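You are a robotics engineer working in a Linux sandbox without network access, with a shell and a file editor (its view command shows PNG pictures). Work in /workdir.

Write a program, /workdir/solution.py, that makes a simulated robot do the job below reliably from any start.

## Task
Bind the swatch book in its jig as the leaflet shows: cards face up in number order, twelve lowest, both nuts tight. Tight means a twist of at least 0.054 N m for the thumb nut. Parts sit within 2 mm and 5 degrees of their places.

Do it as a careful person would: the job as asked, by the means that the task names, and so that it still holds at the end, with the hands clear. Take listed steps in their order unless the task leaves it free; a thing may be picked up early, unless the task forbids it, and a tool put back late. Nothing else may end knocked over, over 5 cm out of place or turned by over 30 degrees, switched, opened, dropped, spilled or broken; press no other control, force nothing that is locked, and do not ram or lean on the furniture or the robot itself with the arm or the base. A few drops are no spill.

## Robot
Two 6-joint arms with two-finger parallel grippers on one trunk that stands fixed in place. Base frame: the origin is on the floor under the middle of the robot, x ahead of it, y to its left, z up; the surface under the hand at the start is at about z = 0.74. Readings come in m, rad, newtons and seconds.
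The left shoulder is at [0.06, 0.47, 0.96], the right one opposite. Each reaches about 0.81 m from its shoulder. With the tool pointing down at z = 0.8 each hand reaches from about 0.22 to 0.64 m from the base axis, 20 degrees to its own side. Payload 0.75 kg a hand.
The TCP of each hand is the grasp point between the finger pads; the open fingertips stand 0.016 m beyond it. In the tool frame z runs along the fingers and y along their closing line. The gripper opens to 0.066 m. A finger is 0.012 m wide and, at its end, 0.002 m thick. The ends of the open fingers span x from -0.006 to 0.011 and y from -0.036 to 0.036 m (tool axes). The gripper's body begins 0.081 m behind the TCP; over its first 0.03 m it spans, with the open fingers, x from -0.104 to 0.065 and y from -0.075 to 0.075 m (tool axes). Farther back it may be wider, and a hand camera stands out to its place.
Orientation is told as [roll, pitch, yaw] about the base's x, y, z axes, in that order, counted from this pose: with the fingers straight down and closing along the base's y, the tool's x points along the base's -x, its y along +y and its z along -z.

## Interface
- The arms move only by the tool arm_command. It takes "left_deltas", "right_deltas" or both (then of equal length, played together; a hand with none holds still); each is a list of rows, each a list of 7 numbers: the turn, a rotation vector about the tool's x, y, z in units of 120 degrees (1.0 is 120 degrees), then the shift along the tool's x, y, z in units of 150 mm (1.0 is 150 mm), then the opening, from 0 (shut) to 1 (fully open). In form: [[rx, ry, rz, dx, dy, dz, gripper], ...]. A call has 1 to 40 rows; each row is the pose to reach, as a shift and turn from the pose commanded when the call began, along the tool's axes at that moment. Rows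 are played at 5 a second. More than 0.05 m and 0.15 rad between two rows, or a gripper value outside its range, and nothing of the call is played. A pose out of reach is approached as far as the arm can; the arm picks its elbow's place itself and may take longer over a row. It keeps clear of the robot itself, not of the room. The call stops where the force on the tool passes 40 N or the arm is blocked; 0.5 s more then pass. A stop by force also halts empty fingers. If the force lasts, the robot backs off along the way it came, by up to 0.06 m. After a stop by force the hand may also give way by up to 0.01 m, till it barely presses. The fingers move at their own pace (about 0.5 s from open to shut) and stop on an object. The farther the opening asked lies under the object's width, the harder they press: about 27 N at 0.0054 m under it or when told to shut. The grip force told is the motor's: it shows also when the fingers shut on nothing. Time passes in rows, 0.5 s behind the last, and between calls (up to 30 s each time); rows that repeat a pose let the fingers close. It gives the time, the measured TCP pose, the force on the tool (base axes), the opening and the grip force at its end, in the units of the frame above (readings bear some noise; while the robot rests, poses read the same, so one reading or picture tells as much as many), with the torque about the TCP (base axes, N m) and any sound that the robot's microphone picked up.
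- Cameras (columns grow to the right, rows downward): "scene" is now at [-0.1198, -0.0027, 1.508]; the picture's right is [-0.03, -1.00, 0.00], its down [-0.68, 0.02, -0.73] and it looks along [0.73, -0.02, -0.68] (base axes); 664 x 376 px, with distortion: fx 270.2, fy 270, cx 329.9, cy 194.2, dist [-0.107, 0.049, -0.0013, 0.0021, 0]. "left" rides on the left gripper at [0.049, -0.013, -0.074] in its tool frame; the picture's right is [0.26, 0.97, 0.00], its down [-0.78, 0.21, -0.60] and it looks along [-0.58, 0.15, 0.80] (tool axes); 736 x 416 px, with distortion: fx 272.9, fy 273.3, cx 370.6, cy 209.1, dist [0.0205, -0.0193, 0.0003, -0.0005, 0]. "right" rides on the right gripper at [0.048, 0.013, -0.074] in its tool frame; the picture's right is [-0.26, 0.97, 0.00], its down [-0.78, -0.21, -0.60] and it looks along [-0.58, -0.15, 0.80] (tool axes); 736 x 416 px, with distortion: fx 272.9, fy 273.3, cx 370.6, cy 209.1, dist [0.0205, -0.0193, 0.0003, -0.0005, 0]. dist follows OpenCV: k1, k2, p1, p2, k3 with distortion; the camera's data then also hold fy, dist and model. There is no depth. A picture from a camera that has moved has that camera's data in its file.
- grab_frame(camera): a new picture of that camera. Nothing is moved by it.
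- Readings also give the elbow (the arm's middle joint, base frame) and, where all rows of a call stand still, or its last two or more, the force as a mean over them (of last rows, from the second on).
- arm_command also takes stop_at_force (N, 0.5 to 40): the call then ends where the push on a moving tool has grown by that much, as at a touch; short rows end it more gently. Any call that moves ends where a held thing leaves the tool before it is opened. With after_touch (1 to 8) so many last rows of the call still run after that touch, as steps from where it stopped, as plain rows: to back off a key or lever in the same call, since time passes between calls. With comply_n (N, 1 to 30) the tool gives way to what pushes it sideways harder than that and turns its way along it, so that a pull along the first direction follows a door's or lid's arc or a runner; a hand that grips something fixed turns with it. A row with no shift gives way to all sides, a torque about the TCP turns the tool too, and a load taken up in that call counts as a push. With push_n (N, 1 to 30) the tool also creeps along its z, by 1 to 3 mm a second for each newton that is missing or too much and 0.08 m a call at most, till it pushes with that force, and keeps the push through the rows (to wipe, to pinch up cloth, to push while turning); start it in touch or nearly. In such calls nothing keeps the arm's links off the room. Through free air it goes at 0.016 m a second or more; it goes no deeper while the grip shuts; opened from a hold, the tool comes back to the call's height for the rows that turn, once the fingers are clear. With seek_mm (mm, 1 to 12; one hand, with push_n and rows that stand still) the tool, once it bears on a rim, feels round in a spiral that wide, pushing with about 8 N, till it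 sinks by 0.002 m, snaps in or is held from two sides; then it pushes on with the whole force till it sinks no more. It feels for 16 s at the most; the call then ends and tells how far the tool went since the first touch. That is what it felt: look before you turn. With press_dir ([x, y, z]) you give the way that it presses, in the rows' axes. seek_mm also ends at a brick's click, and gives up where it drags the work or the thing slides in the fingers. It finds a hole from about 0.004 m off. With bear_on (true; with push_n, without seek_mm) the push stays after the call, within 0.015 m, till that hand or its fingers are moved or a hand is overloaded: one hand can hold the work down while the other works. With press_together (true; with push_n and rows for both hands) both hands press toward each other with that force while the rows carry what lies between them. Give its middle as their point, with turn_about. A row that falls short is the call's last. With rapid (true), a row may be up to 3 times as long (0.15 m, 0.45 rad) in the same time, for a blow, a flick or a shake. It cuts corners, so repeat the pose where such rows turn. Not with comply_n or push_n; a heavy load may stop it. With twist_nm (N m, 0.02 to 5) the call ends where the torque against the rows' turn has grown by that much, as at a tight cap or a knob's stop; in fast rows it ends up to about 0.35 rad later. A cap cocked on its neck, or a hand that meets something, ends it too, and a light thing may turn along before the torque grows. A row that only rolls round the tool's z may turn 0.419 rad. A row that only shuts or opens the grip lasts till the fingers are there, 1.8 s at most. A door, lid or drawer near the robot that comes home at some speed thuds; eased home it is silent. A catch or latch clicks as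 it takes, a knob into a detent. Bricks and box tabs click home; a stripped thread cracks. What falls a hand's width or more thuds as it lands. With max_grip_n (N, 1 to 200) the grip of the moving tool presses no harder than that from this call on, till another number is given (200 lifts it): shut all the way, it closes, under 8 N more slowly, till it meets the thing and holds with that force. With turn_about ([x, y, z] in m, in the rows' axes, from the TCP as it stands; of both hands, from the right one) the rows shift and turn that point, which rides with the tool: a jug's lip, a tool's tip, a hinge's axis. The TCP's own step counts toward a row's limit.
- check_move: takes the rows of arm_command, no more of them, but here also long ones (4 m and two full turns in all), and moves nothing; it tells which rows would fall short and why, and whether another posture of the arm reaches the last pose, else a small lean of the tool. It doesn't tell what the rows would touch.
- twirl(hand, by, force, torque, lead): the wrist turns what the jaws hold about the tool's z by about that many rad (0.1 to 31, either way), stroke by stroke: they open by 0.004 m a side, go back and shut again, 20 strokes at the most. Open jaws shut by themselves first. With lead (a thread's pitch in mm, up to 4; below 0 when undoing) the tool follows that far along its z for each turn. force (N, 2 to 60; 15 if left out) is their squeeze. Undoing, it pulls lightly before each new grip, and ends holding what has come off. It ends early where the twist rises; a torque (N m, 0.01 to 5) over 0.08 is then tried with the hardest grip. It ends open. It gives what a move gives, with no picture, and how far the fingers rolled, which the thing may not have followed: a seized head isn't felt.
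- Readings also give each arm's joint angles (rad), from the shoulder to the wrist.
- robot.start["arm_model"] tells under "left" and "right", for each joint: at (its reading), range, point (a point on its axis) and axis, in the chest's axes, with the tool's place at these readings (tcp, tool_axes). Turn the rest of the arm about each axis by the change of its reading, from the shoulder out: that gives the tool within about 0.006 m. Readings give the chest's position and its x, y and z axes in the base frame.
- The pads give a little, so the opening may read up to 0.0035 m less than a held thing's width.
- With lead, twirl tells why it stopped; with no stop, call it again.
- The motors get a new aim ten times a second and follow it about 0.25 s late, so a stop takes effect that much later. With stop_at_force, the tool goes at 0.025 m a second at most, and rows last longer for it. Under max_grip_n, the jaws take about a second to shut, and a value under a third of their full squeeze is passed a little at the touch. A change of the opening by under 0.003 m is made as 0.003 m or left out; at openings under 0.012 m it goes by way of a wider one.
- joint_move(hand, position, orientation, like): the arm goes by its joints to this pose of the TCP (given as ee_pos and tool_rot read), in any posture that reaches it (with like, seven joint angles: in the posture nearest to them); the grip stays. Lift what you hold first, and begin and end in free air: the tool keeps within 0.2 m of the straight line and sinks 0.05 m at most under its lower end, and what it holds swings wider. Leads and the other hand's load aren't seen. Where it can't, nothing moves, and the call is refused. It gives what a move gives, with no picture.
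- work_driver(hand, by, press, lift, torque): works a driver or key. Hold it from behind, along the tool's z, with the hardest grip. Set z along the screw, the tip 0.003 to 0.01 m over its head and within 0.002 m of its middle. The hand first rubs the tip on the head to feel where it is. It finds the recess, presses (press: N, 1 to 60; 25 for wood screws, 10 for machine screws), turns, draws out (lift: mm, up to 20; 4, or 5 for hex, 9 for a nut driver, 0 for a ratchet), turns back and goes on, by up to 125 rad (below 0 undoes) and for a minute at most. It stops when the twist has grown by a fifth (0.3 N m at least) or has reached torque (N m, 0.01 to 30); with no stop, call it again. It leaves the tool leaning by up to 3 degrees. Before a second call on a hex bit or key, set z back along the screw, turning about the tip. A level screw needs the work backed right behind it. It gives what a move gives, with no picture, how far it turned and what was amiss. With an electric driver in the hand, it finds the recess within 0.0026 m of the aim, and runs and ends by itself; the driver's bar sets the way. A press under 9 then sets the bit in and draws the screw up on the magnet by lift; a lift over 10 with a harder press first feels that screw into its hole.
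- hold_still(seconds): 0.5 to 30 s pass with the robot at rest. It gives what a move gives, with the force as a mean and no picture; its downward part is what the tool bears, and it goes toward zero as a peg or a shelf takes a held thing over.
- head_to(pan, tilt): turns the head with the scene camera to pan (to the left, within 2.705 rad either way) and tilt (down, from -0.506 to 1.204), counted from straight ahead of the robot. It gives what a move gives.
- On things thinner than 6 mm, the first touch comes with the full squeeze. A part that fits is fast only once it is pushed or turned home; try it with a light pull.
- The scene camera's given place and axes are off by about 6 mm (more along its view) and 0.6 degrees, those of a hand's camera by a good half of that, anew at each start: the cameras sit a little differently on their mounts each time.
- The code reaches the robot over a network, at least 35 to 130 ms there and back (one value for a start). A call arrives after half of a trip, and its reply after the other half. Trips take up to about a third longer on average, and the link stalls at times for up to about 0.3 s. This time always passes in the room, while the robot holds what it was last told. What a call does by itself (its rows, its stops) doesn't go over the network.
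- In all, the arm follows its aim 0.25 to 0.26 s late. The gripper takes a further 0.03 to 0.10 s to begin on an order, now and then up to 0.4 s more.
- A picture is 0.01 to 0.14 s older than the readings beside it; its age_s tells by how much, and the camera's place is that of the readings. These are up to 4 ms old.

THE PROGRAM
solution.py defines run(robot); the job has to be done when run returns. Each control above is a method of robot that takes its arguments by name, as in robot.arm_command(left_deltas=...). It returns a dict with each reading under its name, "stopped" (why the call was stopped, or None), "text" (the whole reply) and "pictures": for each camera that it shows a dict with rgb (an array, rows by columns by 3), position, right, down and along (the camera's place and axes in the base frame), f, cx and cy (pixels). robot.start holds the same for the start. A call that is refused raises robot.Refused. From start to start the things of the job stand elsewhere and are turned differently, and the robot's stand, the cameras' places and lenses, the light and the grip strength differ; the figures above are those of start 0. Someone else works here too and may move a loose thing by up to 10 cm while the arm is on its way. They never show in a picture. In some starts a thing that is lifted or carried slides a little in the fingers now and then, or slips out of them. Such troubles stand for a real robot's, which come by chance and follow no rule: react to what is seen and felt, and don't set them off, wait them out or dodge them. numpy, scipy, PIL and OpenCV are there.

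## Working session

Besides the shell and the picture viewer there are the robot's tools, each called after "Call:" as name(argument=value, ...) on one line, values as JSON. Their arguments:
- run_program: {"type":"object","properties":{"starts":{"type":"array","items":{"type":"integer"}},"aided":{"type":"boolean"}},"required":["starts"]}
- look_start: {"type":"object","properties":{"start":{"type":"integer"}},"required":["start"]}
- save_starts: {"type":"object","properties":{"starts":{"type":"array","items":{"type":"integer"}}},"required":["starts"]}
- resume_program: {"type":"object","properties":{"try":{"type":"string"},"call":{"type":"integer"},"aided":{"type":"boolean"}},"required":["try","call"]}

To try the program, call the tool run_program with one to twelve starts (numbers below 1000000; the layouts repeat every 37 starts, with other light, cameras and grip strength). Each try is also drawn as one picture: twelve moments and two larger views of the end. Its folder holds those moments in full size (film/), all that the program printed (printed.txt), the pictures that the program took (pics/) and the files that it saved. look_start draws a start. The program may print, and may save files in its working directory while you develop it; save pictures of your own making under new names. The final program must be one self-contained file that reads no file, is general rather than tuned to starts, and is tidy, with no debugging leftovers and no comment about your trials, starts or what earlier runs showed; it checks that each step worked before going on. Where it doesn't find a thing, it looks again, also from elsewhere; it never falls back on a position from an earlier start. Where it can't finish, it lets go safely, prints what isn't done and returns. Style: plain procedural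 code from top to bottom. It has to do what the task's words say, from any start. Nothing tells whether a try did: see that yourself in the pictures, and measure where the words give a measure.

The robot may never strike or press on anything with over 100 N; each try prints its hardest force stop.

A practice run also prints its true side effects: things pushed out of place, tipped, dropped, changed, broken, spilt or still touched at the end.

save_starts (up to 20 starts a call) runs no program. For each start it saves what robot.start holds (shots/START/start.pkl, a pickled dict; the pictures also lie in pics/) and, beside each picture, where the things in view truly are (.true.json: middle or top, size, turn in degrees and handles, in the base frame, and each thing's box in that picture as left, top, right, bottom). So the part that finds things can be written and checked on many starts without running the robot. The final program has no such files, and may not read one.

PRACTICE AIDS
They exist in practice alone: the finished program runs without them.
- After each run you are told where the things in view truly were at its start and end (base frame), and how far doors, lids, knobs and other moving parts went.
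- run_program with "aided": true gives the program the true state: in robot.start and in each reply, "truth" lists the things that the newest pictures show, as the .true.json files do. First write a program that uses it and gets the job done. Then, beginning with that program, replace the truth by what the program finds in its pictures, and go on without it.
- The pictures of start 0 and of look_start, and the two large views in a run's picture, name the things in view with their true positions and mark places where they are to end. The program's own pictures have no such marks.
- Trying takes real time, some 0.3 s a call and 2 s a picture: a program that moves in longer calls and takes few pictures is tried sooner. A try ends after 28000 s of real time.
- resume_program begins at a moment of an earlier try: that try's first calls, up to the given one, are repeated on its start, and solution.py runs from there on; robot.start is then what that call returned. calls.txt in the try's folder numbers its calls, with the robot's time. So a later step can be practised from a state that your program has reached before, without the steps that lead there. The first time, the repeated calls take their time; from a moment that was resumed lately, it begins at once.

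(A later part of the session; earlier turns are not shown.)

```bash
cd /workdir && cat src/e_survey.py src/f_find.py src/g_plan.py
```

```text
# ---------------------------------------------------------------- survey: the cards' places and the arms' errors

# The swatch of cards 1 to 12 as the leaflet shows it, as a share of the card's white.
SWATCH_COLOURS = np.array([[1.0, 1.0, 0.39], [0.92, 0.73, 0.29], [1.0, 0.57, 0.29], [0.97, 0.26, 0.28],
                           [1.0, 0.66, 0.79], [0.62, 0.34, 0.78], [0.22, 0.32, 0.83], [0.31, 0.86, 0.88],
                           [0.37, 0.67, 0.29], [0.63, 0.35, 0.25], [0.76, 0.78, 0.83], [0.3, 0.29, 0.31]])
ERROR_SIZES = np.r_[[6 * MM] * 3, [0.6 * DEG] * 3, [1.5 * DEG] * 6, [4 * MM] * 3, [0.25 * DEG] * 3]


def view_pose(arm, point, yaw, distance, lean=(0, 0, 0)):
    """A pose from which the hand's camera sees a point clear of the fingers."""
    R = turn(lean) @ turn(UP * yaw) @ FINGERS_DOWN
    return leant_into_reach(arm, pose(point - R @ (0.049 - 0.36 * distance, 0, distance - 0.074), R), np.asarray(point))


def swatch_colour(view, T):
    """A card's swatch as a share of its white; None if too little of it is in sight."""
    swatch, face = patch(view, "colour", T, np.array([-12, 36, -20, 10]) * MM), patch(view, "colour", T, rectangle(15, 0, 70, 53))
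    return np.median(swatch, 0) / np.percentile(face, 85, axis=0) if len(swatch) > 100 else None


def sighting(view, fit, floor, **more):
    """A fitted pose in the camera's frame, with the matrix that turns a miss in its own axes into standard errors."""
    axes = np.kron(np.eye(2), fit.T[:3, :3])
    spread = axes.T @ inv(fit.information + np.eye(6)) @ axes + np.diag(np.repeat(floor, 3) ** 2)
    return Record(T=inv(view.T) @ fit.T, scale=np.linalg.cholesky(inv(spread)).T, **more)


def sight_fingers(arm):
    view = make_view(hand_view(arm).lens, arm.nominal_mount)
    fits = [fit_edges([view], finger_shape(arm.opening), pose(np.array(shift) * MM), [4 * MM] * 3 + [0.25 * DEG] * 3, True)
            for shift in ((0, 0, 0), (4, 0, 2), (-4, 0, -2), (0, 4, 0), (0, -4, 0))]
    fit = max(fits, key=lambda fit: fit.support)
    if fit.support < 0.6:
        raise Trouble(f"the {arm.side} camera does not show its fingers")
    arm.fingers, arm.sightings = sighting(view, fit, (0.05 * MM, 0.1 * DEG)), []
    set_errors(arm, np.r_[np.zeros(12), difference(inv(arm.fingers.T), arm.nominal_mount)])


def sight_cards(view, cards):
    """Add the cards in a view to the arm's sightings, and those not seen before to the list of cards."""
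    for guess in find_pattern(view, CARD, "white", (*view.T[:2, 3], ON_RAILS), 0.4)[:18]:
        fit = fit_edges([view], CARD, guess, [10 * MM] * 3 + [5 * DEG] * 3)
        colour, ray = swatch_colour(view, fit.T), view.T[:3, 3] - fit.T[:3, 3]
        if fit.support < 0.8 or fit.seen < 0.6 or colour is None or norm(ray) > 0.5 or unit(ray)[2] < 0.5:
            continue
        costs = [norm(card.T[:2, 3] - fit.T[:2, 3]) / 0.1 + norm(card.colours[0] - colour) / 0.5 for card in cards]
        if min(costs, default=1) >= 1:
            cards.append(Record(T=level_pose(*fit.T[:2, 3], ON_RAILS, yaw_of(fit.T)), colours=[]))
            costs.append(0)
        cards[np.argmin(costs)].colours.append(colour)
        view.arm.sightings.append(sighting(view, fit, (0.2 * MM, 0.1 * DEG), q=tuple(view.q), card=np.argmin(costs)))


def calibrate(arms, cards):
    """Find the arms' errors and the cards' places that explain all sightings.  Gives the typical misfit."""
    def miss(seen, T):
        D = inv(seen.T) @ T
        error = seen.scale @ np.r_[D[:3, 3], cv2.Rodrigues(D[:3, :3])[0][:, 0]]
        return error / (1 + error @ error / 30) ** 0.25

    def misses(unknowns):
        result = []
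        for card, (x, y, yaw) in zip(cards, unknowns[18 * len(arms):].reshape(-1, 3)):
            card.T = level_pose(x, y, ON_RAILS, yaw)
        for arm, errors in zip(arms, unknowns[:18 * len(arms)].reshape(-1, 18)):
            set_errors(arm, errors)
            cameras = {q: inv(true_pose(arm, q) @ arm.mount) for q in {seen.q for seen in arm.sightings}}
            result += [errors / ERROR_SIZES, miss(arm.fingers, inv(arm.mount))]
            result += [miss(seen, cameras[seen.q] @ cards[seen.card].T) for seen in arm.sightings]
        return np.concatenate(result)

    first = np.concatenate([arm.errors for arm in arms] + [(*card.T[:2, 3], yaw_of(card.T)) for card in cards])
    misfit = misses(least_squares(misses, first, x_scale=0.01, ftol=1e-3, max_nfev=12).x)
    for arm in arms:
        take_reading(arm, arm.reply)
    return np.sqrt(np.mean(misfit ** 2))


def survey(arms):
    """Look at the cards from many postures.  Gives their poses by number and leaves the arms calibrated."""
    cards = []
    for arm in arms:
        park(arm)
        sight_fingers(arm)
    for arm in arms:
        side = np.sign(arm.shoulder[1])
        for x, y in ((0.38, 0.3), (0.28, 0.2), (0.46, 0.15)):
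            move(arm, view_pose(arm, (x, side * y, ON_RAILS), np.pi, 0.32))
            sight_cards(hand_view(arm), cards)
            calibrate(arms, cards)
        if not cards:
            raise Trouble("no cards are in sight")
        places = np.array([card.T[:3, 3] for card in cards])
        middle = places[np.argsort(-side * places[:, 1])[:4]].mean(0)
        for x, y, yaw, distance, lean in ((-.04, -.12, 90, .22, (0, 0)), (.02, -.06, 90, .17, (20, 0)),
                                          (-.06, .0, 90, .16, (-20, 10)), (.0, .0, 135, .25, (0, -25)),
                                          (-.06, .0, 180, .15, (0, 15)), (.0, -.04, 235, .2, (15, -10)),
                                          (-.04, -.08, 270, .17, (-15, 0))):
            move(arm, view_pose(arm, middle + (x, side * y, 0), yaw * DEG, distance, np.r_[lean, 0] * DEG))
            sight_cards(hand_view(arm), cards)
        if calibrate(arms, cards) > 2.0:
            raise Trouble(f"the {arm.side} arm's pictures do not agree with its readings")
        park(arm)
    colours = np.array([np.median(card.colours, 0) for card in cards])
    found, numbers = linear_sum_assignment(norm(colours[:, None] - SWATCH_COLOURS, axis=2))
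    return {number + 1: cards[k].T for k, number in zip(found, numbers)}


# ---------------------------------------------------------------- finding the things

LEVEL = np.r_[[8 * MM] * 2, 0.7 * MM, [0.4 * DEG] * 2, 6 * DEG]     # doubts of a pose whose height is known,
LOOSE = np.r_[[8 * MM] * 3, [10 * DEG] * 2, 6 * DEG]                # of one that is guessed from a pattern
NEAR = np.r_[[3 * MM] * 2, 1.5 * MM, [2 * DEG] * 2, 3 * DEG]        # and of one that was measured before
FOUND = 0.72                                                        # the score from which a fit is believed


def make_thing(name, shape, T=None, number=None):
    return Record(name=name, shape=shape, T=T, number=number, placed=False)


def colour_fits(job, card, colour):
    """Is this the swatch of that card rather than that of another one which is still to be bound?"""
    misses = {other.number: norm(colour - SWATCH_COLOURS[other.number - 1])
              for other in job.things if other.number and (not other.placed or other.number == card.number + 1)}
    return misses[card.number] < min(0.45, min(misses.values()) + 0.1)


def is_taken(job, thing, place):
    """Would a nut at this place be the other nut, or a hole of the bar?"""
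    return any(other is not thing and other.T is not None and norm(other.T[2, 3] - place[2]) < 0.03 - 0.02 * other.placed
               and inside(*apply(inv(other.T), place)[:2], other.shape.box, 3 * MM)
               for other in job.nuts + [job.bar] * (not job.bar.placed))


def fit_thing(job, views, thing, guess, doubt, close=False):
    """Fit a thing to the views from a guess, and give the fit a score between 0 and 1."""
    fit = fit_edges(views, thing.shape, guess, doubt, close)
    stuff = max(thing.shape.stuff(view, fit.T) for view in views)
    fit.score = fit.support * min(1.0, fit.seen / (0.25 if close else 0.45)) * min(1.0, stuff / 0.75)
    colour = swatch_colour(views[-1], fit.T) if thing.number else None
    if (colour is not None and not colour_fits(job, thing, colour)) or fit.T[2, 3] < TABLE - 8 * MM \
            or (thing.shape is NUT and is_taken(job, thing, fit.T[:3, 3])):
        fit.score = 0.0
    return fit


def ranked(fits):
    return sorted(fits, key=lambda fit: -fit.score)


def look_for(job, view, thing, centre, span):
    """The fits of a thing in a view within span of a centre, the best first."""
    shape = thing.shape
    areas = [((*centre[:2], TABLE + (JIG_BASE if shape is JIG else 13 * MM)), span)]
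    if shape is not JIG and job.jig.T is not None and norm(job.jig.T[:2, 3] - centre[:2]) < span + 0.08:
        areas += [((*job.jig.T[:2, 3], TABLE + z * MM), 0.08) for z in (35, 60, 85)[:3 if job.back.placed else 1]]
    guesses = [guess @ level_pose(0, 0, 0, yaw) for area in areas for name in shape.found_in
               for guess in find_pattern(view, shape, name, *area)[:8 if thing.number else 4]
               for yaw in (0, np.pi)[:1 + (shape is BACK)]]
    fits = ranked(fit_thing(job, [view], thing, guess, LEVEL if shape is JIG else LOOSE) for guess in guesses)
    if shape is not JIG and not any(fit.score > 0.88 for fit in fits):
        likely = sorted(guesses, key=lambda guess: -shape.stuff(view, guess))[:2] + [fit.T for fit in fits[:2]]
        tilts = [pose(R=turn(np.array(way) * 16 * DEG)) for way in ((1, 0, 0), (-1, 0, 0), (0, 1, 0), (0, -1, 0))]
        fits += [fit_thing(job, [view], thing, T @ tilt, LOOSE) for T in likely for tilt in tilts]
    return ranked(fits)


def sight(job, view, thing):
    """Measure a thing anew at or near the place where it is believed to be, and tell if it is there."""
    fits = [fit_thing(job, [view], thing, thing.T, LEVEL if thing is job.jig else NEAR, close=True)]
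    if fits[0].score < FOUND:
        fits = ranked(fits + look_for(job, view, thing, thing.T[:3, 3], 0.03))
    if fits[0].score > FOUND:
        thing.T = fits[0].T
    return fits[0].score > FOUND


def facing_yaw(arm, point):
    """The yaw at which the hand has its camera toward its shoulder."""
    return np.arctan2(*(arm.shoulder - point)[1::-1])


def nearer_arm(job, point):
    return min(job.arms, key=lambda arm: norm(arm.shoulder - point))


def close_look(job, thing, point, span):
    """Look for a thing near a point from two sides, and tell if it was found."""
    arm, views, fits = nearer_arm(job, point), [], []
    distance = 0.13 + 0.75 * min(thing.shape.radius, 0.1) + 0.8 * max(0.0, span - 0.04)
    for swing in (-30 * DEG, 35 * DEG):
        travel(job, arm, view_pose(arm, point, facing_yaw(arm, point) + swing, distance))
        views.append(hand_view(arm))
        fits = ranked(fits + look_for(job, views[-1], thing, point, span)[:3])
        if fits and fits[0].score > 0.6:
            point = fits[0].T[:3, 3]
    joint = ranked(fit_thing(job, views, thing, fit.T, LEVEL if thing.shape is JIG else LOOSE) for fit in fits)
    fits = [fit for fit in joint if fit.score > FOUND] + [fit for fit in fits if fit.score > 0.85]
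    if fits:
        thing.T = fits[0].T
    return bool(fits)


def search(job, things, near):
    """Look over the table, beginning near a point, until all of the things are found."""
    missing = list(things)
    spots = [np.array([x, y, TABLE]) for x in (0.28, 0.42, 0.56, 0.68) for y in np.arange(-0.55, 0.56, 0.22)]
    spots.sort(key=lambda spot: norm(spot - near))
    for swing, spot in itertools.product((0, 60 * DEG), spots):
        arm = nearer_arm(job, spot)
        travel(job, arm, view_pose(arm, spot, facing_yaw(arm, spot) + swing, 0.25))
        view = hand_view(arm)
        for thing in list(missing):
            for fit in look_for(job, view, thing, spot, 0.2)[:1]:
                if fit.score > 0.5 and close_look(job, thing, fit.T[:3, 3], 0.03):
                    missing.remove(thing)
        if not missing:
            return
    raise Trouble("not found: " + ", ".join(thing.name for thing in missing))


def locate(job, thing):
    """Find a thing again that is not where it was."""
    point = np.r_[thing.T[:2, 3], np.clip(thing.T[2, 3], TABLE, TABLE + 0.05)]
    if not (close_look(job, thing, point, 0.04) or close_look(job, thing, point, 0.15)):
        search(job, [thing], point)


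# ---------------------------------------------------------------- planning grasps

# Points on one finger (y from its inner face) and on the gripper's body, in the tool frame.
FINGER_POINTS = np.array([(x, y, z) for z, xs, out in ((15.5, (-1, 3.5, 8.3), 2.3), (10, (-3, 3.5, 9.5), 4.8),
                                                       (2, (-6, 2, 11), 8), (-8, (-9.5, 2, 13), 12), (-20, (-14, -4, 6, 16), 17),
                                                       (-35, (-19, -7, 6, 19), 24), (-50, (-24, -8, 10, 30), 30))
                          for x in xs for y in (0, out / 2, out)]) * MM
BODY_POINTS = np.array([(x, y, z) for x in (-104, -70, -35, 0, 35, 65) for y in range(-75, 76, 25) for z in (-81, -111)]
                       + [(x, y, -68) for x in (35, 50, 65) for y in (-30, 0, 30)]) * MM
HOVER = 35 * MM
LEANS = np.arange(-40, 41, 5) * DEG


def ground(job, points, margin=0.0, without=()):
    """The height of whatever stands on the table at or within a margin of the points."""
    heights, flat = np.full(points.shape[:-1], TABLE), points[..., :2].reshape(-1, 2)
    for thing in job.things:
        if thing.T is None or thing in without \
                or norm(np.clip(thing.T[:2, 3], flat.min(0), flat.max(0)) - thing.T[:2, 3]) > thing.shape.radius + margin:
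            continue
        into = inv(thing.T[:2, :2]).T
        for z, box in thing.shape.tops:
            origin = apply(thing.T, UP * z)
            local = (points[..., :2] - origin[:2]) @ into
            top = origin[2] + local @ thing.T[2, :2]
            heights = np.where(inside(local[..., 0], local[..., 1], box, margin), np.maximum(heights, top), heights)
    return heights


def footprint(shape, spacing=4 * MM):
    """Points all over a part's face."""
    xs, ys = (np.linspace(*ends, int(np.ptp(ends) / spacing) + 1) for ends in shape.box.reshape(2, 2))
    return np.array([(x, y, 0.0) for x in xs for y in ys])


def finger_points(opening):
    return np.vstack([(FINGER_POINTS + (0, opening / 2, 0)) * (1, side, 1) for side in (1, -1)])


def is_clear(job, points, margin, without=()):
    return np.all(points[:, 2] > ground(job, points, margin, without) - 0.6 * MM)


def crowding(job, thing, hand, width, opening):
    """A cost that grows as the fingers come closer to other things, or None if the hand would hit one."""
    if is_clear(job, apply(hand, BODY_POINTS) - UP * 8 * MM, 12 * MM):
        for cost, margin in ((0.0, 2.9 * MM), (1.0, 1.9 * MM), (3.0, 0.9 * MM)):
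            if is_clear(job, apply(hand, finger_points(opening)), margin) \
                    and is_clear(job, apply(hand, finger_points(width)), margin, [thing]):
                return cost
    return None


def strain(arm, hand, rise):
    """A cost that grows as the arm nears its limits at a pose and up to a rise above it, or None beyond them."""
    farthest = max(stretch(arm, hand), stretch(arm, shifted(hand, z=rise)))
    if farthest > REACH or abs(roll := roll_and_lean(arm, hand)[0]) > 165 * DEG:
        return None
    away, sense = wrist_centre(hand) - arm.shoulder, np.sign(arm.axes[0, 2])
    q = joints_for(arm, hand, np.r_[sense * np.arctan2(away[1], away[0]), arm.home[1:3], 0, arm.home[4], -sense * roll])
    if off_by(hand, true_pose(arm, q)) > 0.5 * MM or abs(q[5]) > 168 * DEG or q[4] < 12 * DEG:
        return None
    return max(0.0, farthest - REACH + 0.025) / 0.012 + max(0.0, 30 * DEG - q[4]) / (10 * DEG) + (roll / np.pi) ** 2


def grasps(thing, arms, leans):
    """All ways to take a thing that the arms are long enough for, the best first."""
    options = []
    for hold, lean in itertools.product(thing.shape.grips, leans):
        across = turn(UP * hold.yaw)[:, 1]
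        for rank, depth in enumerate(hold.depths):
            hand = hand_pose(hold.at + UP * (4.7 * MM * abs(np.sin(lean)) - depth), hold.yaw, across * lean)
            hand = hand @ pose(UP * hold.inset)
            if thing.shape is NUT and lean == 0:
                hand[:2, 3] = 0
            options += [Record(arm=arm, hand=hand, width=hold.width, opening=hold.opening, depth=depth, firm=hold.firm,
                               cost=hold.cost + 0.7 * rank + (lean / (22 * DEG)) ** 2)
                        for arm in arms if stretch(arm, thing.T @ hand) < REACH]
    return sorted(options, key=lambda option: option.cost)


def plan_grasp(job, thing, goals, leans=LEANS, landing=False):
    """The best grasp of a thing, in its own frame, with which the hand also gets to one of the goals; or None.

    With landing, the thing is only set down at the goal, where the fingers need room too.
    """
    best = None
    for option in grasps(thing, job.arms, leans):
        if best and option.cost >= best.cost:
            break
        if not (landing or option.firm):
            continue
        arm, hand, opening = option.arm, thing.T @ option.hand, option.opening
        ends = [(strain(arm, goal @ option.hand, 0.06), k) for k, goal in enumerate(goals)]
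        ends = [(cost, k) for cost, k in ends if cost is not None and (
            not landing or crowding(job, thing, goals[k] @ option.hand, option.width, opening) == 0)]
        start = strain(arm, hand, HOVER) if ends else None
        if start is None:
            continue
        for extra, gap in ((0.0, opening), (0.8, option.width + 6 * MM)):
            crowd = crowding(job, thing, hand, option.width, gap)
            cost = np.inf if crowd is None else option.cost + start + min(ends)[0] + crowd + extra
            if cost < (best.cost if best else np.inf):
                best = Record(**{**vars(option), "cost": cost, "opening": gap}, goal=min(ends)[1])
    return best


def free_spots(job, thing, yaw):
    """Poses at which a part would lie flat and free on the boards, on the cards or on the book's front cover."""
    shape, spots = thing.shape, []
    cards = [other for other in job.things if other.shape in (CARD, FRONT) and not other.placed and other is not thing]
    hosts = job.boards + [job.front] * job.front.placed
    centres = np.vstack([apply(host.T, footprint(Record(box=host.shape.box - np.sign(host.shape.box) * 15 * MM), 14 * MM))
                         for host in hosts])
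    face = footprint(shape, 5 * MM if shape.box is PLATE else 3 * MM)
    points = centres[:, None] + apply(level_pose(0, 0, 0, yaw), face)
    levels = ground(job, points, 7 * MM, [thing]).max(1)
    borne = ground(job, points, -1.5 * MM, [thing]) > levels[:, None] - 1 * MM
    on_cards = ground(job, points, 12 * MM, [thing]).max(1) > ground(job, points, 12 * MM, [thing] + cards).max(1)
    spread = 0.4 * shape.box[1::2] + (8 * MM * (shape is BACK), 0)
    quarters = [np.all(face[:, :2] * signs > spread, axis=1) for signs in itertools.product((1, -1), repeat=2)]
    for centre, level, touching, covering in zip(centres, levels, borne, on_cards):
        if level > TABLE + 3 * MM and all(touching[quarter].any() for quarter in quarters) and (shape is BACK or not covering):
            spots.append((0.2 * covering - 0.1 * touching.mean(), level_pose(*centre[:2], level + shape.thick, yaw)))
    return spots
```

```bash
cd /workdir && cat src/h_hand.py src/i_job.py; cat dev.py main_dev.py res.sh build.sh lg.sh show.py
```

```text
# ---------------------------------------------------------------- handling

def fit_in_hand(job, arm):
    """Measure how the hand holds its thing.  Gives the view, with the thing masked out."""
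    view, thing = hand_view(arm), arm.held
    fits = [fit_thing(job, [view], thing, arm.T @ arm.in_hand, NEAR, close=True)]
    if fits[0].score < 0.85:
        swings = [pose(TIP, turn((0, angle, 0))) @ pose(-TIP) for angle in np.array([-24, -12, 0, 12, 24]) * DEG]
        fits = ranked(fits + [fit_thing(job, [view], thing, arm.T @ swing @ arm.in_hand, LOOSE, close=True) for swing in swings])
    if fits[0].score < 0.6:
        raise Trouble(f"the hand does not show the {thing.name} as it should")
    arm.in_hand = inv(arm.T) @ fits[0].T
    mask_out(view, apply(fits[0].T, corners_of(thing.shape)), 3)
    return view


def way_out(job, thing):
    """The shortest slide that brings a thing out from under others."""
    face = apply(thing.T, footprint(thing.shape))
    above = [other for other in job.things if other.shape in (CARD, FRONT) and other is not thing and other.T is not None]
    below = [other for other in job.things if other not in above]
    for length, angle in itertools.product(np.arange(0, 60, 5) * MM, ALL_ROUND):
        slide = length * np.array([np.cos(angle), np.sin(angle), 0])
        if np.all(ground(job, face + slide, 1 * MM + 2 * MM * (length > 0), below) < face[:, 2] + 3 * MM):
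            return slide
    return np.zeros(3)


def take_hold(job, thing, grasp):
    """Close the fingers on a thing."""
    arm, planned = grasp.arm, thing.T
    arm.grip = grasp.opening
    travel(job, arm, shifted(planned @ grasp.hand, z=HOVER))
    if thing not in job.boards:
        if not sight(job, hand_view(arm), thing):
            raise Trouble(f"the {thing.name} is not where it was")
        if off_by(planned @ grasp.hand, thing.T @ grasp.hand, finger_points(grasp.opening)[:9]) > 6 * MM:
            raise Moved(f"the {thing.name} lies a little differently")
    hand = thing.T @ grasp.hand
    creep(arm, shifted(hand, z=HOVER - 12 * MM), 5 * MM)
    settle(arm, shifted(hand, z=max(grasp.depth, 6 * MM) + 5 * MM))
    lower(arm, hand)
    set_grip(arm, 0, thing.shape.force)
    if not -4.5 * MM < arm.opening - grasp.width < 2.5 * MM:
        raise Trouble(f"the fingers have missed the {thing.name}")


def pick(job, thing, grasp):
    arm = grasp.arm
    take_hold(job, thing, grasp)
    slide = way_out(job, thing)
    arm.held, arm.in_hand, arm.grasp = thing, inv(grasp.hand), grasp
    arm.in_hand[[0, 2], 3] = (inv(arm.T) @ thing.T)[[0, 2], 3]
    arm.origin, thing.T, hand = shifted(thing.T, *slide), None, arm.T
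    if slide.any():
        creep(arm, shifted(hand, *slide[:2], 1 * MM), free=False)
    creep(arm, shifted(hand, *slide[:2], 15 * MM), 5 * MM, free=False)


def let_go(arm, rise=HOVER):
    """Open the fingers and draw them straight up."""
    if arm.held:
        arm.held.T, arm.held = arm.T @ arm.in_hand, None
    set_grip(arm, max(arm.grip, arm.opening + 10 * MM))
    creep(arm, shifted(arm.T, z=rise), 8 * MM, free=False)


def set_down(job, arm, spot):
    thing = arm.held
    travel(job, arm, shifted(spot @ inv(arm.in_hand), z=HOVER))
    fit_in_hand(job, arm)
    hand = spot @ inv(arm.in_hand)
    creep(arm, shifted(hand, z=20 * MM), 5 * MM)
    settle(arm, shifted(hand, z=8 * MM), 2 * MM)
    lower(arm, hand)
    let_go(arm)
    if not sight(job, hand_view(arm), thing):
        raise Trouble(f"the {thing.name} does not lie where it was put")


# ---------------------------------------------------------------- building the book

def stack_height(job):
    return sum(thing.shape.thick for thing in job.things if thing.placed and thing.shape in (CARD, FRONT, BAR))


def seats(job, part):
    """The poses in which a part has its place in the book; for a nut, on the tip of a free post."""
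    if part is job.back:
        return [job.jig.T @ pose(UP * (JIG_BED + THICK))]
    level = UP * (stack_height(job) + part.shape.thick)
    if part.shape is NUT:
        top = HOLES[sum(nut.placed for nut in job.nuts)] + UP * (POST_HEIGHT + NUT_HEIGHT)
        return [job.back.T @ level_pose(*top, yaw) for yaw in ALL_ROUND[::2]]
    if part.shape is BAR:
        return [job.back.T @ level_pose(*HOLES.mean(0) + level, yaw) for yaw in (0, np.pi)]
    return [job.back.T @ pose(level)]


def sight_posts(job, view):
    """Measure where the posts stand."""
    fit = fit_edges([view], posts_shape(stack_height(job)), job.back.T, np.r_[[4 * MM] * 2, 1 * MM, [0.2 * DEG] * 2, 1.5 * DEG], close=True)
    if fit.support < 0.6 or fit.seen < 0.4:
        raise Trouble("the posts are not where they were")
    job.back.T = level_pose(*fit.T[:3, 3], yaw_of(fit.T))


def take_aim(job, arm, seat, entry):
    """Look at the held part and at what it goes into, from beside and above its seat."""
    part = arm.held
    hand = shifted(seat @ inv(arm.in_hand), z=entry + 22 * MM)
    target = apply(job.jig.T, (JIG_STRIPE[0], 0, 0)) if part is job.back else apply(job.back.T, HOLES.mean(0) + UP * POST_HEIGHT)
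    local = apply(inv(hand), target)
    aside = np.sign((arm.shoulder - target) @ hand[:3, 1]) * (np.abs(apply(arm.in_hand, corners_of(part.shape))[:, 1]).max() + 30 * MM)
    step = hand[:3, :2] @ (local[0] - 30 * MM, local[1] + aside)
    travel(job, arm, shifted(hand, *step - hand[:3, 2] * step[2] / hand[2, 2]))
    view = fit_in_hand(job, arm)
    if part is not job.back:
        sight_posts(job, view)
    elif not sight(job, view, job.jig):
        raise Trouble("the jig is not where it was")


def line_up(arm, hand, points, tolerance):
    """Come down to just over a pose, with some points of the held part exactly over their places."""
    move(arm, shifted(hand, z=22 * MM), step=0.015)
    creep(arm, shifted(hand, z=13 * MM))
    creep(arm, shifted(hand, z=7 * MM))
    settle(arm, shifted(hand, z=3 * MM), tolerance, points, 10)


def insert(job, arm, which):
    """Lower the held part into the jig's pocket or onto the posts."""
    part = arm.held
    entry = JIG_WALLS - JIG_BED if part is job.back else POST_HEIGHT - stack_height(job)
    marks = {BACK: corners_of(BACK), BAR: HOLES * (0, 1, 0)}.get(part.shape, HOLES)
    for _ in range(4):
        take_aim(job, arm, seats(job, part)[which], entry)
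        hand, points = seats(job, part)[which] @ inv(arm.in_hand), apply(arm.in_hand, marks)
        line_up(arm, shifted(hand, z=entry), points, 1.2 * MM if part is job.back else 0.7 * MM)
        lower(arm, shifted(hand, z=entry - 5.5 * MM), 1.2 * MM)
        fit_in_hand(job, arm)
        if apply(arm.T @ arm.in_hand, marks)[:, 2].max() < seats(job, part)[which][2, 3] + entry - 2.5 * MM:
            break
        creep(arm, shifted(hand, z=entry + 15 * MM), 5 * MM, free=False)
    else:
        raise Trouble(f"the {part.name} does not go into its place")
    drop = max(0.0, arm.grasp.depth - part.shape.thick + 1 * MM) * (part is not job.back)
    lower(arm, shifted(hand, z=drop), 4 * MM)
    let_go(arm, max(HOVER, 10 * MM - arm.grasp.depth))
    part.T = seats(job, part)[which]
    if not sight(job, hand_view(arm), part) or not is_seated(job, part):
        raise Trouble(f"the {part.name} does not lie flat in its place")
    part.placed = True


def is_seated(job, part):
    corners = corners_of(part.shape)
    misses = [apply(part.T, corners) - apply(seat, corners) for seat in seats(job, part)]
    return any(np.abs(miss[:, 2]).max() < 2.5 * MM and np.abs(miss).max() < 9 * MM for miss in misses)


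def screw_on(job, arm, which):
    nut = arm.held
    take_aim(job, arm, seats(job, nut)[which], 0.0)
    hand, points = seats(job, nut)[which] @ inv(arm.in_hand), apply(arm.in_hand, -UP * NUT_HEIGHT)
    line_up(arm, hand, points, 0.6 * MM)
    lower(arm, shifted(hand, z=-3 * MM), 1.2 * MM)


# ---------------------------------------------------------------- the job

def board_pose(cards):
    """The pose of a board, from those of its cards that lie on one grid."""
    def on_grid(anchor):
        places = [inv(anchor) @ T for T in cards]
        return np.array([T[:2, 3] for T in places if abs(yaw_of(T)) < 3 * DEG
                         and np.abs(wrap(T[:2, 3] / SLOTS * 2 * np.pi) * SLOTS / (2 * np.pi)).max() < 7 * MM])

    anchor = max(cards, key=lambda T: len(on_grid(T)))
    middle = (on_grid(anchor).min(0) + on_grid(anchor).max(0)) / 2
    return level_pose(*apply(anchor, (*middle, 0))[:2], BOARD_TOP, np.median([yaw_of(T) for T in cards]))


def find_things(job):
    """Calibrate the arms on the cards and find all the other things."""
    places = survey(job.arms)
    for card in job.cards:
        card.T = places.get(card.number)
    ys = np.sort([T[1, 3] for T in places.values()])
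    gap = np.diff(ys).argmax()
    for board, side in zip(job.boards, (1, -1)):
        board.T = board_pose([T for T in places.values() if side * (T[1, 3] - ys[gap:gap + 2].mean()) > 0])
    search(job, [job.jig], (job.boards[0].T[:3, 3] + job.boards[1].T[:3, 3]) / 2)
    job.leaflet.T = level_pose(job.jig.T[0, 3] + 0.19, job.jig.T[1, 3], TABLE, np.pi / 2)
    search(job, [thing for thing in job.things if thing.T is None], job.boards[1].T[:3, 3])


def put_aside(job, thing, goals=None, leans=LEANS):
    """Move a part to a free spot; with goals, to one from which a new grasp takes it there."""
    yaws = [yaw_of(job.jig.T)] + [yaw_of(thing.T)] * (thing.shape is not NUT)
    handy = job.jig.T[:3, 3] if job.front.placed else nearer_arm(job, thing.T[:3, 3]).shoulder * (1, 0.6, 1) + (0.28, 0, 0)
    spots = [(cost + norm(spot[:2, 3] - handy[:2]) + 0.2 * k, spot) for k, yaw in enumerate(yaws)
             for cost, spot in free_spots(job, thing, yaw)]
    tried, choice, here = [], None, thing.T
    for _, spot in sorted(spots, key=lambda spot: spot[0]):
        if any(off_by(spot, other, HOLES) < 0.035 for other in tried + [here]) or len(tried) > 15:
            continue
        tried.append(spot)
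        ends = [spot @ level_pose(0, 0, 0, yaw) for yaw in {NUT: ALL_ROUND[::3], BAR: (0, np.pi)}.get(thing.shape, [0])]
        grasp = plan_grasp(job, thing, ends, landing=True)
        if grasp:
            thing.T = spot
            onward = goals is None or plan_grasp(job, thing, goals, leans)
            thing.T = here
            if onward or not choice:
                choice = grasp, ends[grasp.goal]
            if onward:
                break
    if not choice:
        raise Trouble(f"there is no way to take the {thing.name}")
    pick(job, thing, choice[0])
    set_down(job, choice[0].arm, choice[1])


def riders(job, host):
    """The loose things that lie on another."""
    return [thing for thing in job.parts if thing is not host and not thing.placed and thing.T[2, 3] > host.T[2, 3] + 2 * MM
            and inside(*apply(inv(host.T), thing.T[:3, 3])[:2], host.shape.box, 0.0 if host in job.boards else 8 * MM)]


def drag(job, thing, way):
    """Slide the jig or a board over the table.  Gives the arm and its poses before and after."""
    grasp = plan_grasp(job, thing, [shifted(thing.T, *way)])
    if not grasp:
        raise Trouble(f"there is no way to take the {thing.name}")
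    arm = grasp.arm
    take_hold(job, thing, grasp)
    start = arm.T
    shove(arm, shifted(start, *way))
    end = arm.T
    for other in riders(job, thing) + [thing]:
        other.T = shifted(other.T, *(end - start)[:2, 3])
    let_go(arm)
    return arm, start, end


def shove(arm, goal):
    """Move against a load, and lead the hand on by what that holds it back."""
    creep(arm, goal, 6 * MM, free=False)
    lag = np.clip((goal - arm.T)[:2, 3], -0.02, 0.02)
    creep(arm, shifted(goal, *lag), 4 * MM, free=False)
    move(arm, arm.T)


def jig_draw(job):
    """How far the jig must come toward the robot for both hands to lay cards and for one to stand over the posts."""
    for draw in np.arange(0, 0.16, 0.005):
        back = shifted(job.jig.T, x=-draw) @ pose(UP * (JIG_BED + THICK))
        laying = [back @ hand_pose((20 * MM, 0, 0.06), 0, (0, np.sign(arm.shoulder[1]) * 25 * DEG, 0)) for arm in job.arms]
        turning = [back @ hand_pose(hole + UP * 0.07, 0) for hole in HOLES]
        if all(stretch(arm, hand) < REACH - 0.015 for arm, hand in zip(job.arms, laying)) \
                and all(min(stretch(arm, hand) for arm in job.arms) < REACH - 0.012 for hand in turning):
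            break
    return draw


def draw_jig(job):
    draw = jig_draw(job)
    if draw > 8 * MM:
        lane = JIG_PLATE + np.array([-1, 1, -1, 1]) * 15 * MM + (0, 0, 0, draw)
        for thing in [job.bar, job.back] + job.nuts:
            if inside(*apply(inv(job.jig.T) @ thing.T, footprint(thing.shape)).T[:2], lane).any() and not riders_board(job, thing):
                persist(job, thing, put_aside, thing)
        drag(job, job.jig, (-draw, 0))
        locate(job, job.jig)


def riders_board(job, thing):
    return next((board for board in job.boards if thing in riders(job, board)), None)


def draw_board(job, board, part, goals):
    """Draw a board toward the robot until a part on it is in easy reach."""
    here = part.T
    for draw in np.arange(0.02, 0.081, 0.01):
        part.T = shifted(here, x=-draw)
        easy = any(option.cost < 2.5 and stretch(option.arm, part.T @ option.hand) < REACH - 0.012
                   for option in grasps(part, job.arms, LEANS))
        part.T = here
        if easy:
            break
    job.drags.append((board, *drag(job, board, (-draw, 0))))
    expected = part.T
    locate(job, part)
    slip = part.T @ inv(expected)
    for other in riders(job, board) + [board]:
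        if other is not part:
            other.T = level_pose(*slip[:2, 3], 0, yaw_of(slip)) @ other.T


def fit_part(job, part):
    """Take one step toward getting a part into the book."""
    for rider in riders(job, part):
        persist(job, rider, put_aside, rider)
    goals, leans = seats(job, part), [0.0] if part.shape is NUT else LEANS
    grasp, board = plan_grasp(job, part, goals, leans), riders_board(job, part)
    if part.shape in (CARD, FRONT) and board and (not grasp or grasp.cost > 5) and not any(board is d[0] for d in job.drags):
        draw_board(job, board, part, goals)
    elif not grasp:
        put_aside(job, part, goals, leans)
    else:
        pick(job, part, grasp)
        (screw_on if part.shape is NUT else insert)(job, grasp.arm, grasp.goal)


def free_hands(job):
    """Put back what a hand still holds, and draw the open hands up."""
    for arm in job.arms:
        thing = arm.held
        if thing and arm.opening > arm.grasp.width - 4.5 * MM:
            hand = arm.origin @ inv(arm.in_hand)
            travel(job, arm, shifted(hand, z=20 * MM))
            lower(arm, shifted(hand, z=1 * MM))
        if arm.grip == 0 or arm.T[2, 3] < FREE_AIR:
            let_go(arm)


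def persist(job, thing, step, *arguments):
    """Try a step with a thing until it works."""
    for attempts_left in range(4, -1, -1):
        try:
            return step(job, *arguments)
        except Trouble as trouble:
            if not attempts_left:
                raise
            if not isinstance(trouble, Moved):
                print(f"{trouble}; trying again")
                free_hands(job)
                locate(job, thing)


def make_job(robot):
    job = Record(arms=[make_arm(robot, side) for side in ("left", "right")], drags=[],
                 cards=[make_thing(f"card {number}", CARD, number=number) for number in range(12, 0, -1)],
                 back=make_thing("back cover", BACK), front=make_thing("front cover", FRONT), bar=make_thing("spine bar", BAR),
                 nuts=[make_thing(f"{which} nut", NUT) for which in ("first", "second")],
                 jig=make_thing("jig", JIG), leaflet=make_thing("leaflet", LEAFLET),
                 boards=[make_thing("left board", board_shape(RAILS)), make_thing("right board", board_shape(SHORT_RAILS))])
    job.parts = [job.back] + job.cards + [job.front, job.bar] + job.nuts
    job.things = job.parts + job.boards + [job.jig, job.leaflet]
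    return job
# dev hooks: record views, compare with truth, checkpoints
import sys,pickle,time,copy,traceback,inspect
sys.path.insert(0,'/workdir')
import book
from book import *
np.set_printoptions(precision=2,suppress=True,linewidth=200)
NAMES='lemon ochre orange scarlet rose violet ultramarine turquoise sap burnt slate lamp'.split()
VIEWS=[];TAG=[''];CALLS=[0];TR={};NOW=[0.0];CK={};T0=time.time()
def log(*a): print(f'[{CALLS[0]} {NOW[0]:.0f}s v{len(VIEWS)-1}]',*a,file=open('log.txt','a'))
def hook(name):
    def deco(f):
        old=getattr(book,name);new=lambda *a,**k:f(old,*a,**k);setattr(book,name,new);globals()[name]=new;return new
    return deco
@hook('hand_view')
def _(old,arm):
    v=old(arm)
    VIEWS.append(dict(side=arm.side,q=arm.q,T=v.T,tool=arm.T,opening=arm.opening,lens={k:x for k,x in v.lens.items() if k!='rgb'},png=cv2.imencode('.png',v.lens['rgb'])[1],free=cv2.imencode('.png',v.free)[1],t=arm.reply['t'],tag=inspect.stack()[2].function,marks=[]))
    return v
SH={k:getattr(book,k) for k in'CARD FRONT BACK BAR NUT JIG'.split()}
def shname(s): return next(k for k,v in SH.items() if v is s)
def desc(T): return f'{T[:3,3]*1e3-(0,0,740)} y{np.degrees(yaw_of(T)):.1f} t{np.degrees(tilt_of(T)):.1f}'
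def tru(thing):
    t=TR.get(NAMES[thing.number-1] if thing.number else {'jig':'binding'}.get(thing.name,thing.name.split()[0]))
    return f" true {np.array(t['centre'])*1e3-(0,0,740)} y{(t['yaw']+360)%360-180:.1f} t{t.get('tilt')}" if t else ''
BEST=[None]
@hook('fit_thing')
def _(old,job,views,thing,*a,**k):
    f=old(job,views,thing,*a,**k)
    if BEST[0] is None or f.score>=BEST[0].score: BEST[0]=f
    return f
def best(thing):
    f=BEST[0];BEST[0]=None
    if f is None: return 'none'
    VIEWS[-1]['marks'].append((shname(thing.shape),f.T));return f's{f.score:.2f}/{f.support:.2f}/{f.seen:.2f}'
@hook('sight')
def _(old,job,view,thing):
    BEST[0]=None;was=thing.T;r=old(job,view,thing);log('sight',thing.name,r,best(thing),desc(thing.T),'d',(thing.T-was)[:3,3]*1e3,tru(thing));return r
@hook('close_look')
def _(old,job,thing,*a):
    BEST[0]=None;r=old(job,thing,*a);log('close',thing.name,r,best(thing),desc(thing.T) if r else a,tru(thing));return r
@hook('fit_in_hand')
def _(old,job,arm):
    BEST[0]=None;was=arm.in_hand
    try: return old(job,arm)
    finally: d=difference(arm.in_hand,was);log('inhand',best(arm.held),'d',d[:3]*1e3,np.degrees(d[3:]),f'open {arm.opening*1e3:.1f} F{arm.reply[arm.side+"_gripper_force"]}')
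@hook('sight_posts')
def _(old,job,view):
    was=job.back.T;VIEWS[-1]['marks'].append((stack_height(job),was));old(job,view);VIEWS[-1]['marks'][-1]=(stack_height(job),job.back.T)
    log('posts d',(apply(job.back.T,HOLES.mean(0))-apply(was,HOLES.mean(0)))*1e3,f'y{np.degrees(yaw_of(job.back.T)):.1f}')
@hook('settle')
def _(old,arm,goal,tol=1.5e-3,points=TIP,tries=6):
    c=CALLS[0];r=old(arm,goal,tol,points,tries)
    if tol<1.3e-3: log(f'settle {CALLS[0]-c} calls',(apply(arm.T,points)-apply(goal,points)).reshape(-1,3).mean(0)*1e3)
    return r
@hook('lower')
def _(old,arm,goal,*a):
    c=CALLS[0];old(arm,goal,*a)
    log(f'lower {CALLS[0]-c}',(apply(arm.T,TIP)-apply(goal,TIP))*1e3)
@hook('free_hands')
def _(old,job): log('TROUBLE',sys.exc_info()[1]);old(job)
@hook('take_hold')
def _(old,job,thing,g):
    log('TAKE',thing.name,g.arm.side,f'cost{g.cost:.1f} lean{np.degrees(tilt_of(g.hand)):.0f} at',apply(g.hand,TIP)*1e3,f'w{g.width*1e3:.0f} o{g.opening*1e3:.0f}');old(job,thing,g)
    log('held',(g.arm.T-thing.T@g.hand)[:3,3]*1e3,f'open {g.arm.opening*1e3:.1f}')
def save(**k): pickle.dump(dict(views=VIEWS,ck=CK,truth=TR,**k),open('log.pkl','wb'))
def load_view(d):
    v=make_view(dict(d['lens'],rgb=cv2.imdecode(d['png'],1)),d['T']);v.free=cv2.imdecode(d['free'],0);v.tool=d['tool'];v.q=d['q'];v.opening=d['opening'];v.side=d['side'];v.tag=d.get('tag');v.marks=d.get('marks',[]);return v
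def truth(r): return {t['name'].split()[0]:t for t in r.get('truth',[])}
def armstate(arm): return {k:copy.deepcopy(v) for k,v in vars(arm).items() if k not in('robot','reply','held','grasp','sightings','fingers')}
def checkpoint(job,name):
    CK[CALLS[0]]=dict(arms=[armstate(a) for a in job.arms],things={t.name:(t.T,t.placed) for t in job.things},
        held=[(a.held.name,{k:v for k,v in vars(a.grasp).items() if k!='arm'}) if a.held else None for a in job.arms],
        drags=[(b.name,a.side,s,e) for b,a,s,e in job.drags],more={k:v for k,v in vars(job).items() if isinstance(v,(np.ndarray,float,int))})
    log('CHECKPOINT',name,f'real {time.time()-T0:.0f}s')
def restore(robot,run,call,start=None):
    c=pickle.load(open(f'/workdir/runs/{run}/log.pkl','rb'))['ck'][call]
    r=Record(start=pickle.load(open('/workdir/shots/0/start.pkl','rb')));job=make_job(r);by={t.name:t for t in job.things}
    for a,s,h in zip(job.arms,c['arms'],c['held']):
        vars(a).update(s);a.robot=robot;a.reply={'t':0}
        if h: a.held=by[h[0]];a.grasp=Record(arm=a,**h[1])
    for n,(T,p) in c['things'].items(): by[n].T,by[n].placed=T,p
    job.drags=[(by[b],job.arms[a=='right'],s,e) for b,a,s,e in c['drags']];vars(job).update(c['more']);CALLS[0]=call
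    return job
def watch(robot):
    TR.update(truth(robot.start))
    for name in'arm_command grab_frame twirl hold_still'.split():
        def w(f):
            def g(**k):
                CALLS[0]+=1;r=f(**k);TR.update(truth(r));NOW[0]=r.get('t',NOW[0]);return r
            return g
        setattr(robot,name,w(getattr(robot,name)))

def failed():
    log(traceback.format_exc());print(traceback.format_exc().splitlines()[-1])
import sys,os
sys.path.insert(0,'/workdir')
from dev import *
RESUME=None
def run(robot):
    watch(robot);job=restore(robot,*RESUME) if RESUME else make_job(robot)
    try:
        if not RESUME:
            find_things(job);checkpoint(job,'found')
            draw_jig(job);checkpoint(job,'drawn')
        for part in job.parts[:-2]:
            while not part.placed:
                persist(job,part,fit_part,part)
                checkpoint(job,part.name)
    except Exception:
        failed()
    finally:
        save()
sh build.sh; sed "s/^RESUME=None/RESUME=('$1',$2)/" main_dev.py > solution.py
cd /workdir; cat src/[a-z]_*.py | sed -e :a -e '/^\n*$/{$d;N;ba' -e '}' > book.py
# lg.sh run [from-pattern]
f=$(ls -d runs/$1*|head -1)/log.txt; grep -v '^ ' $f | sed -n "/${2:-CHECKPOINT found}/,\$p" | sed 's/  */ /g' | cut -c1-${3:-170}
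# show.py run cols scale idx...   (views from log.pkl, with mask outline and fits); env CROP=x0,y0,x1,y1
from dev import *
import os
def outline(v,sc=1):
    im=cv2.resize(v.rgb.astype(np.uint8),None,fx=sc,fy=sc,interpolation=cv2.INTER_AREA if sc<1 else cv2.INTER_CUBIC)
    for s,T in getattr(v,'marks',[])*(not os.environ.get('PLAIN')):
        shape=SH[s] if isinstance(s,str) else posts_shape(s)
        for e in shape.edges(apply(inv(T),v.T[:3,3])):
            for u in project(v,apply(T,e[:,:3])): cv2.circle(im,tuple(((u+.5)*sc-.5).round().astype(int)),int(sc>=1),(0,255,0) if isinstance(s,str) else (255,0,255),-1)
    return im
def grid(ims,cols,out):
    H=max(i.shape[0] for i in ims);W=max(i.shape[1] for i in ims);M=np.zeros(((len(ims)+cols-1)//cols*H,cols*W,3),np.uint8)
    for k,i in enumerate(ims): M[k//cols*H:k//cols*H+i.shape[0],k%cols*W:k%cols*W+i.shape[1]]=i
    cv2.imwrite(out,M[...,::-1])
if __name__=='__main__':
    L=pickle.load(open(f'runs/{sys.argv[1]}/log.pkl','rb'));cols=int(sys.argv[2]);sc=float(sys.argv[3]);ims=[]
    idx=[]
    for a in sys.argv[4:]: idx+=list(range(*map(int,a.split(':')))) if ':' in a else [int(a)]
    for k in idx:
        v=load_view(L['views'][k]);im=outline(v,sc)
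        if os.environ.get('CROP'): a,b,c,d=(int(int(x)*sc) for x in os.environ['CROP'].split(','));im=im[b:d,a:c].copy()
        cv2.putText(im,f'{k} {v.side} {v.tag}',(4,im.shape[0]-6),0,.5,(255,0,255),1);ims.append(im)
    grid(ims,cols,'pics/m.png')
```

```bash
cd /workdir && sh lg.sh 016_start27 "CHECKPOINT back" 200 | head -60; python show.py 016_start27 2 1 4 8 9 13
```

```text
[153 270s v3] CHECKPOINT back cover real 62s
[153 270s v3] TAKE card 12 left cost0.2 lean0 at [25. 0. -6.] w56 o66
[156 280s v4] sight card 12 True s1.00/1.00/1.00 [391.19 280.65 17.53] y93.3 t0.2 d [-0.05 -0.01 0.53] true [393. 280. 15.] y93.0 t0
[160 286s v4] lower 1 [-1.49 -0.75 -0.42]
[161 288s v4] held [-0.45 0.05 -0.9 ] open 55.4
[164 292s v5] inhand s0.98/0.98/0.89 d [0.35 0.17 0.21] [-0.09 0.14 -0.02] open 55.4 F8.1
[164 292s v5] posts d [ 0.08 -0.25 0.87] y91.7
[176 305s v5] settle 9 calls [ 0.17 -0.47 -0.24]
[177 307s v5] lower 1 [ 0.49 0.44 -3.71]
[178 307s v6] inhand s0.88/0.88/0.89 d [0.06 0.02 2.59] [0.67 6.82 0.03] open 55.4 F8.6
[180 311s v6] lower 2 [1. 0.29 2.04]
[183 314s v7] sight card 12 True s0.95/0.95/1.00 [406.89 63.47 34.69] y91.4 t0.1 d [1.17 0.27 0.87] true [408. 64. 32.] y91.0 t0
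[183 314s v7] CHECKPOINT card 12 real 107s
[183 314s v7] TAKE card 11 left cost0.3 lean0 at [25. 0. -6.] w56 o66
[185 319s v8] sight card 11 True s1.00/1.00/0.98 [546.39 439.66 17.94] y93.2 t0.1 d [0.42 0.16 0.94] true [548. 439. 15.] y93.0 t0
[190 326s v8] lower 1 [-1.97 0.46 -1.98]
[191 327s v8] held [-2.9 -0.85 -3.27] open 55.6
[194 333s v9] inhand s0.20/0.20/0.86 d [0. 0. 0.] [0. 0. 0.] open 55.6 F7.8
[194 333s v9] TROUBLE the hand does not show the card 11 as it should
[196 340s v9] lower 1 [-2.46 -1.64 -0.77]
[202 351s v11] close card 11 True s1.00/1.00/0.96 [545.34 438.04 16.97] y95.5 t0.1 true [547. 437. 15.] y96.0 t0
[202 351s v11] TAKE card 11 left cost0.3 lean0 at [25. 0. -6.] w56 o66
[204 357s v12] sight card 11 True s0.99/0.99/0.98 [545.25 437.59 17.97] y95.5 t0.0 d [-0.08 -0.45 1. ] true [547. 437. 15.] y96.0 t0
[208 363s v12] lower 1 [-1.3 -0.01 -1.42]
[209 365s v12] held [-1.91 0.45 -3.41] open 55.4
[212 371s v13] inhand s0.21/0.21/0.86 d [0. 0. 0.] [0. 0. 0.] open 55.4 F8.1
[212 371s v13] TROUBLE the hand does not show the card 11 as it should
[214 378s v13] lower 1 [-1.29 -0.37 -0.72]
[220 388s v15] close card 11 True s1.00/1.00/0.95 [544.46 437.13 17.36] y96.5 t0.1 true [546. 436. 15.] y97.0 t0
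[220 388s v15] TAKE card 11 left cost0.3 lean0 at [25. 0. -6.] w56 o66
[222 394s v16] sight card 11 True s0.99/0.99/0.99 [544.44 436.78 17.65] y96.5 t0.1 d [-0.02 -0.35 0.29] true [546. 436. 15.] y97.0 t0
[228 402s v16] lower 1 [-0.5 0.91 0.16]
[229 404s v16] held [-1.91 0.33 -1.31] open 55.4
[232 410s v17] inhand s0.20/0.20/0.86 d [0. 0. 0.] [0. 0. 0.] open 55.4 F8.2
[232 410s v17] TROUBLE the hand does not show the card 11 as it should
[234 417s v17] lower 1 [-0.78 -1.45 -0.37]
[240 427s v19] close card 11 True s1.00/1.00/0.96 [543.84 435.54 17.12] y97.5 t0.1 true [545. 435. 15.] y97.0 t0
[240 427s v19] TAKE card 11 left cost0.3 lean0 at [25. 0. -6.] w56 o66
[242 433s v20] sight card 11 True s0.99/0.99/1.00 [544.05 435.18 17.49] y97.4 t0.2 d [ 0.2 -0.36 0.37] true [545. 435. 15.] y97.0 t0
[247 440s v20] lower 1 [-0.34 0.06 -0.06]
[248 442s v20] held [-0.95 -0.16 -1.87] open 55.4
[251 447s v21] inhand s0.22/0.22/0.86 d [0. 0. 0.] [0. 0. 0.] open 55.4 F8.1
[251 447s v21] TROUBLE the hand does not show the card 11 as it should
[253 455s v21] lower 1 [-0.91 -0.2 -0.51]
[259 464s v23] close card 11 True s1.00/1.00/0.96 [543.27 435.46 17.23] y97.6 t0.1 true [545. 435. 15.] y98.0 t0
[259 464s v23] TAKE card 11 left cost0.3 lean0 at [25. 0. -6.] w56 o66
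[261 471s v24] sight card 11 True s0.99/0.99/1.00 [543.12 434.97 17.45] y97.5 t0.1 d [-0.16 -0.5 0.22] true [545. 435. 15.] y98.0 t0
[265 477s v24] lower 1 [-2.33 0.64 -2.18]
[266 478s v24] held [-0.65 0.48 -2.31] open 55.4
[269 484s v25] inhand s0.19/0.19/0.85 d [0. 0. 0.] [0. 0. 0.] open 55.4 F7.7
[269 484s v25] Traceback (most recent call last):
book.Trouble: the hand does not show the card 11 as it should
```

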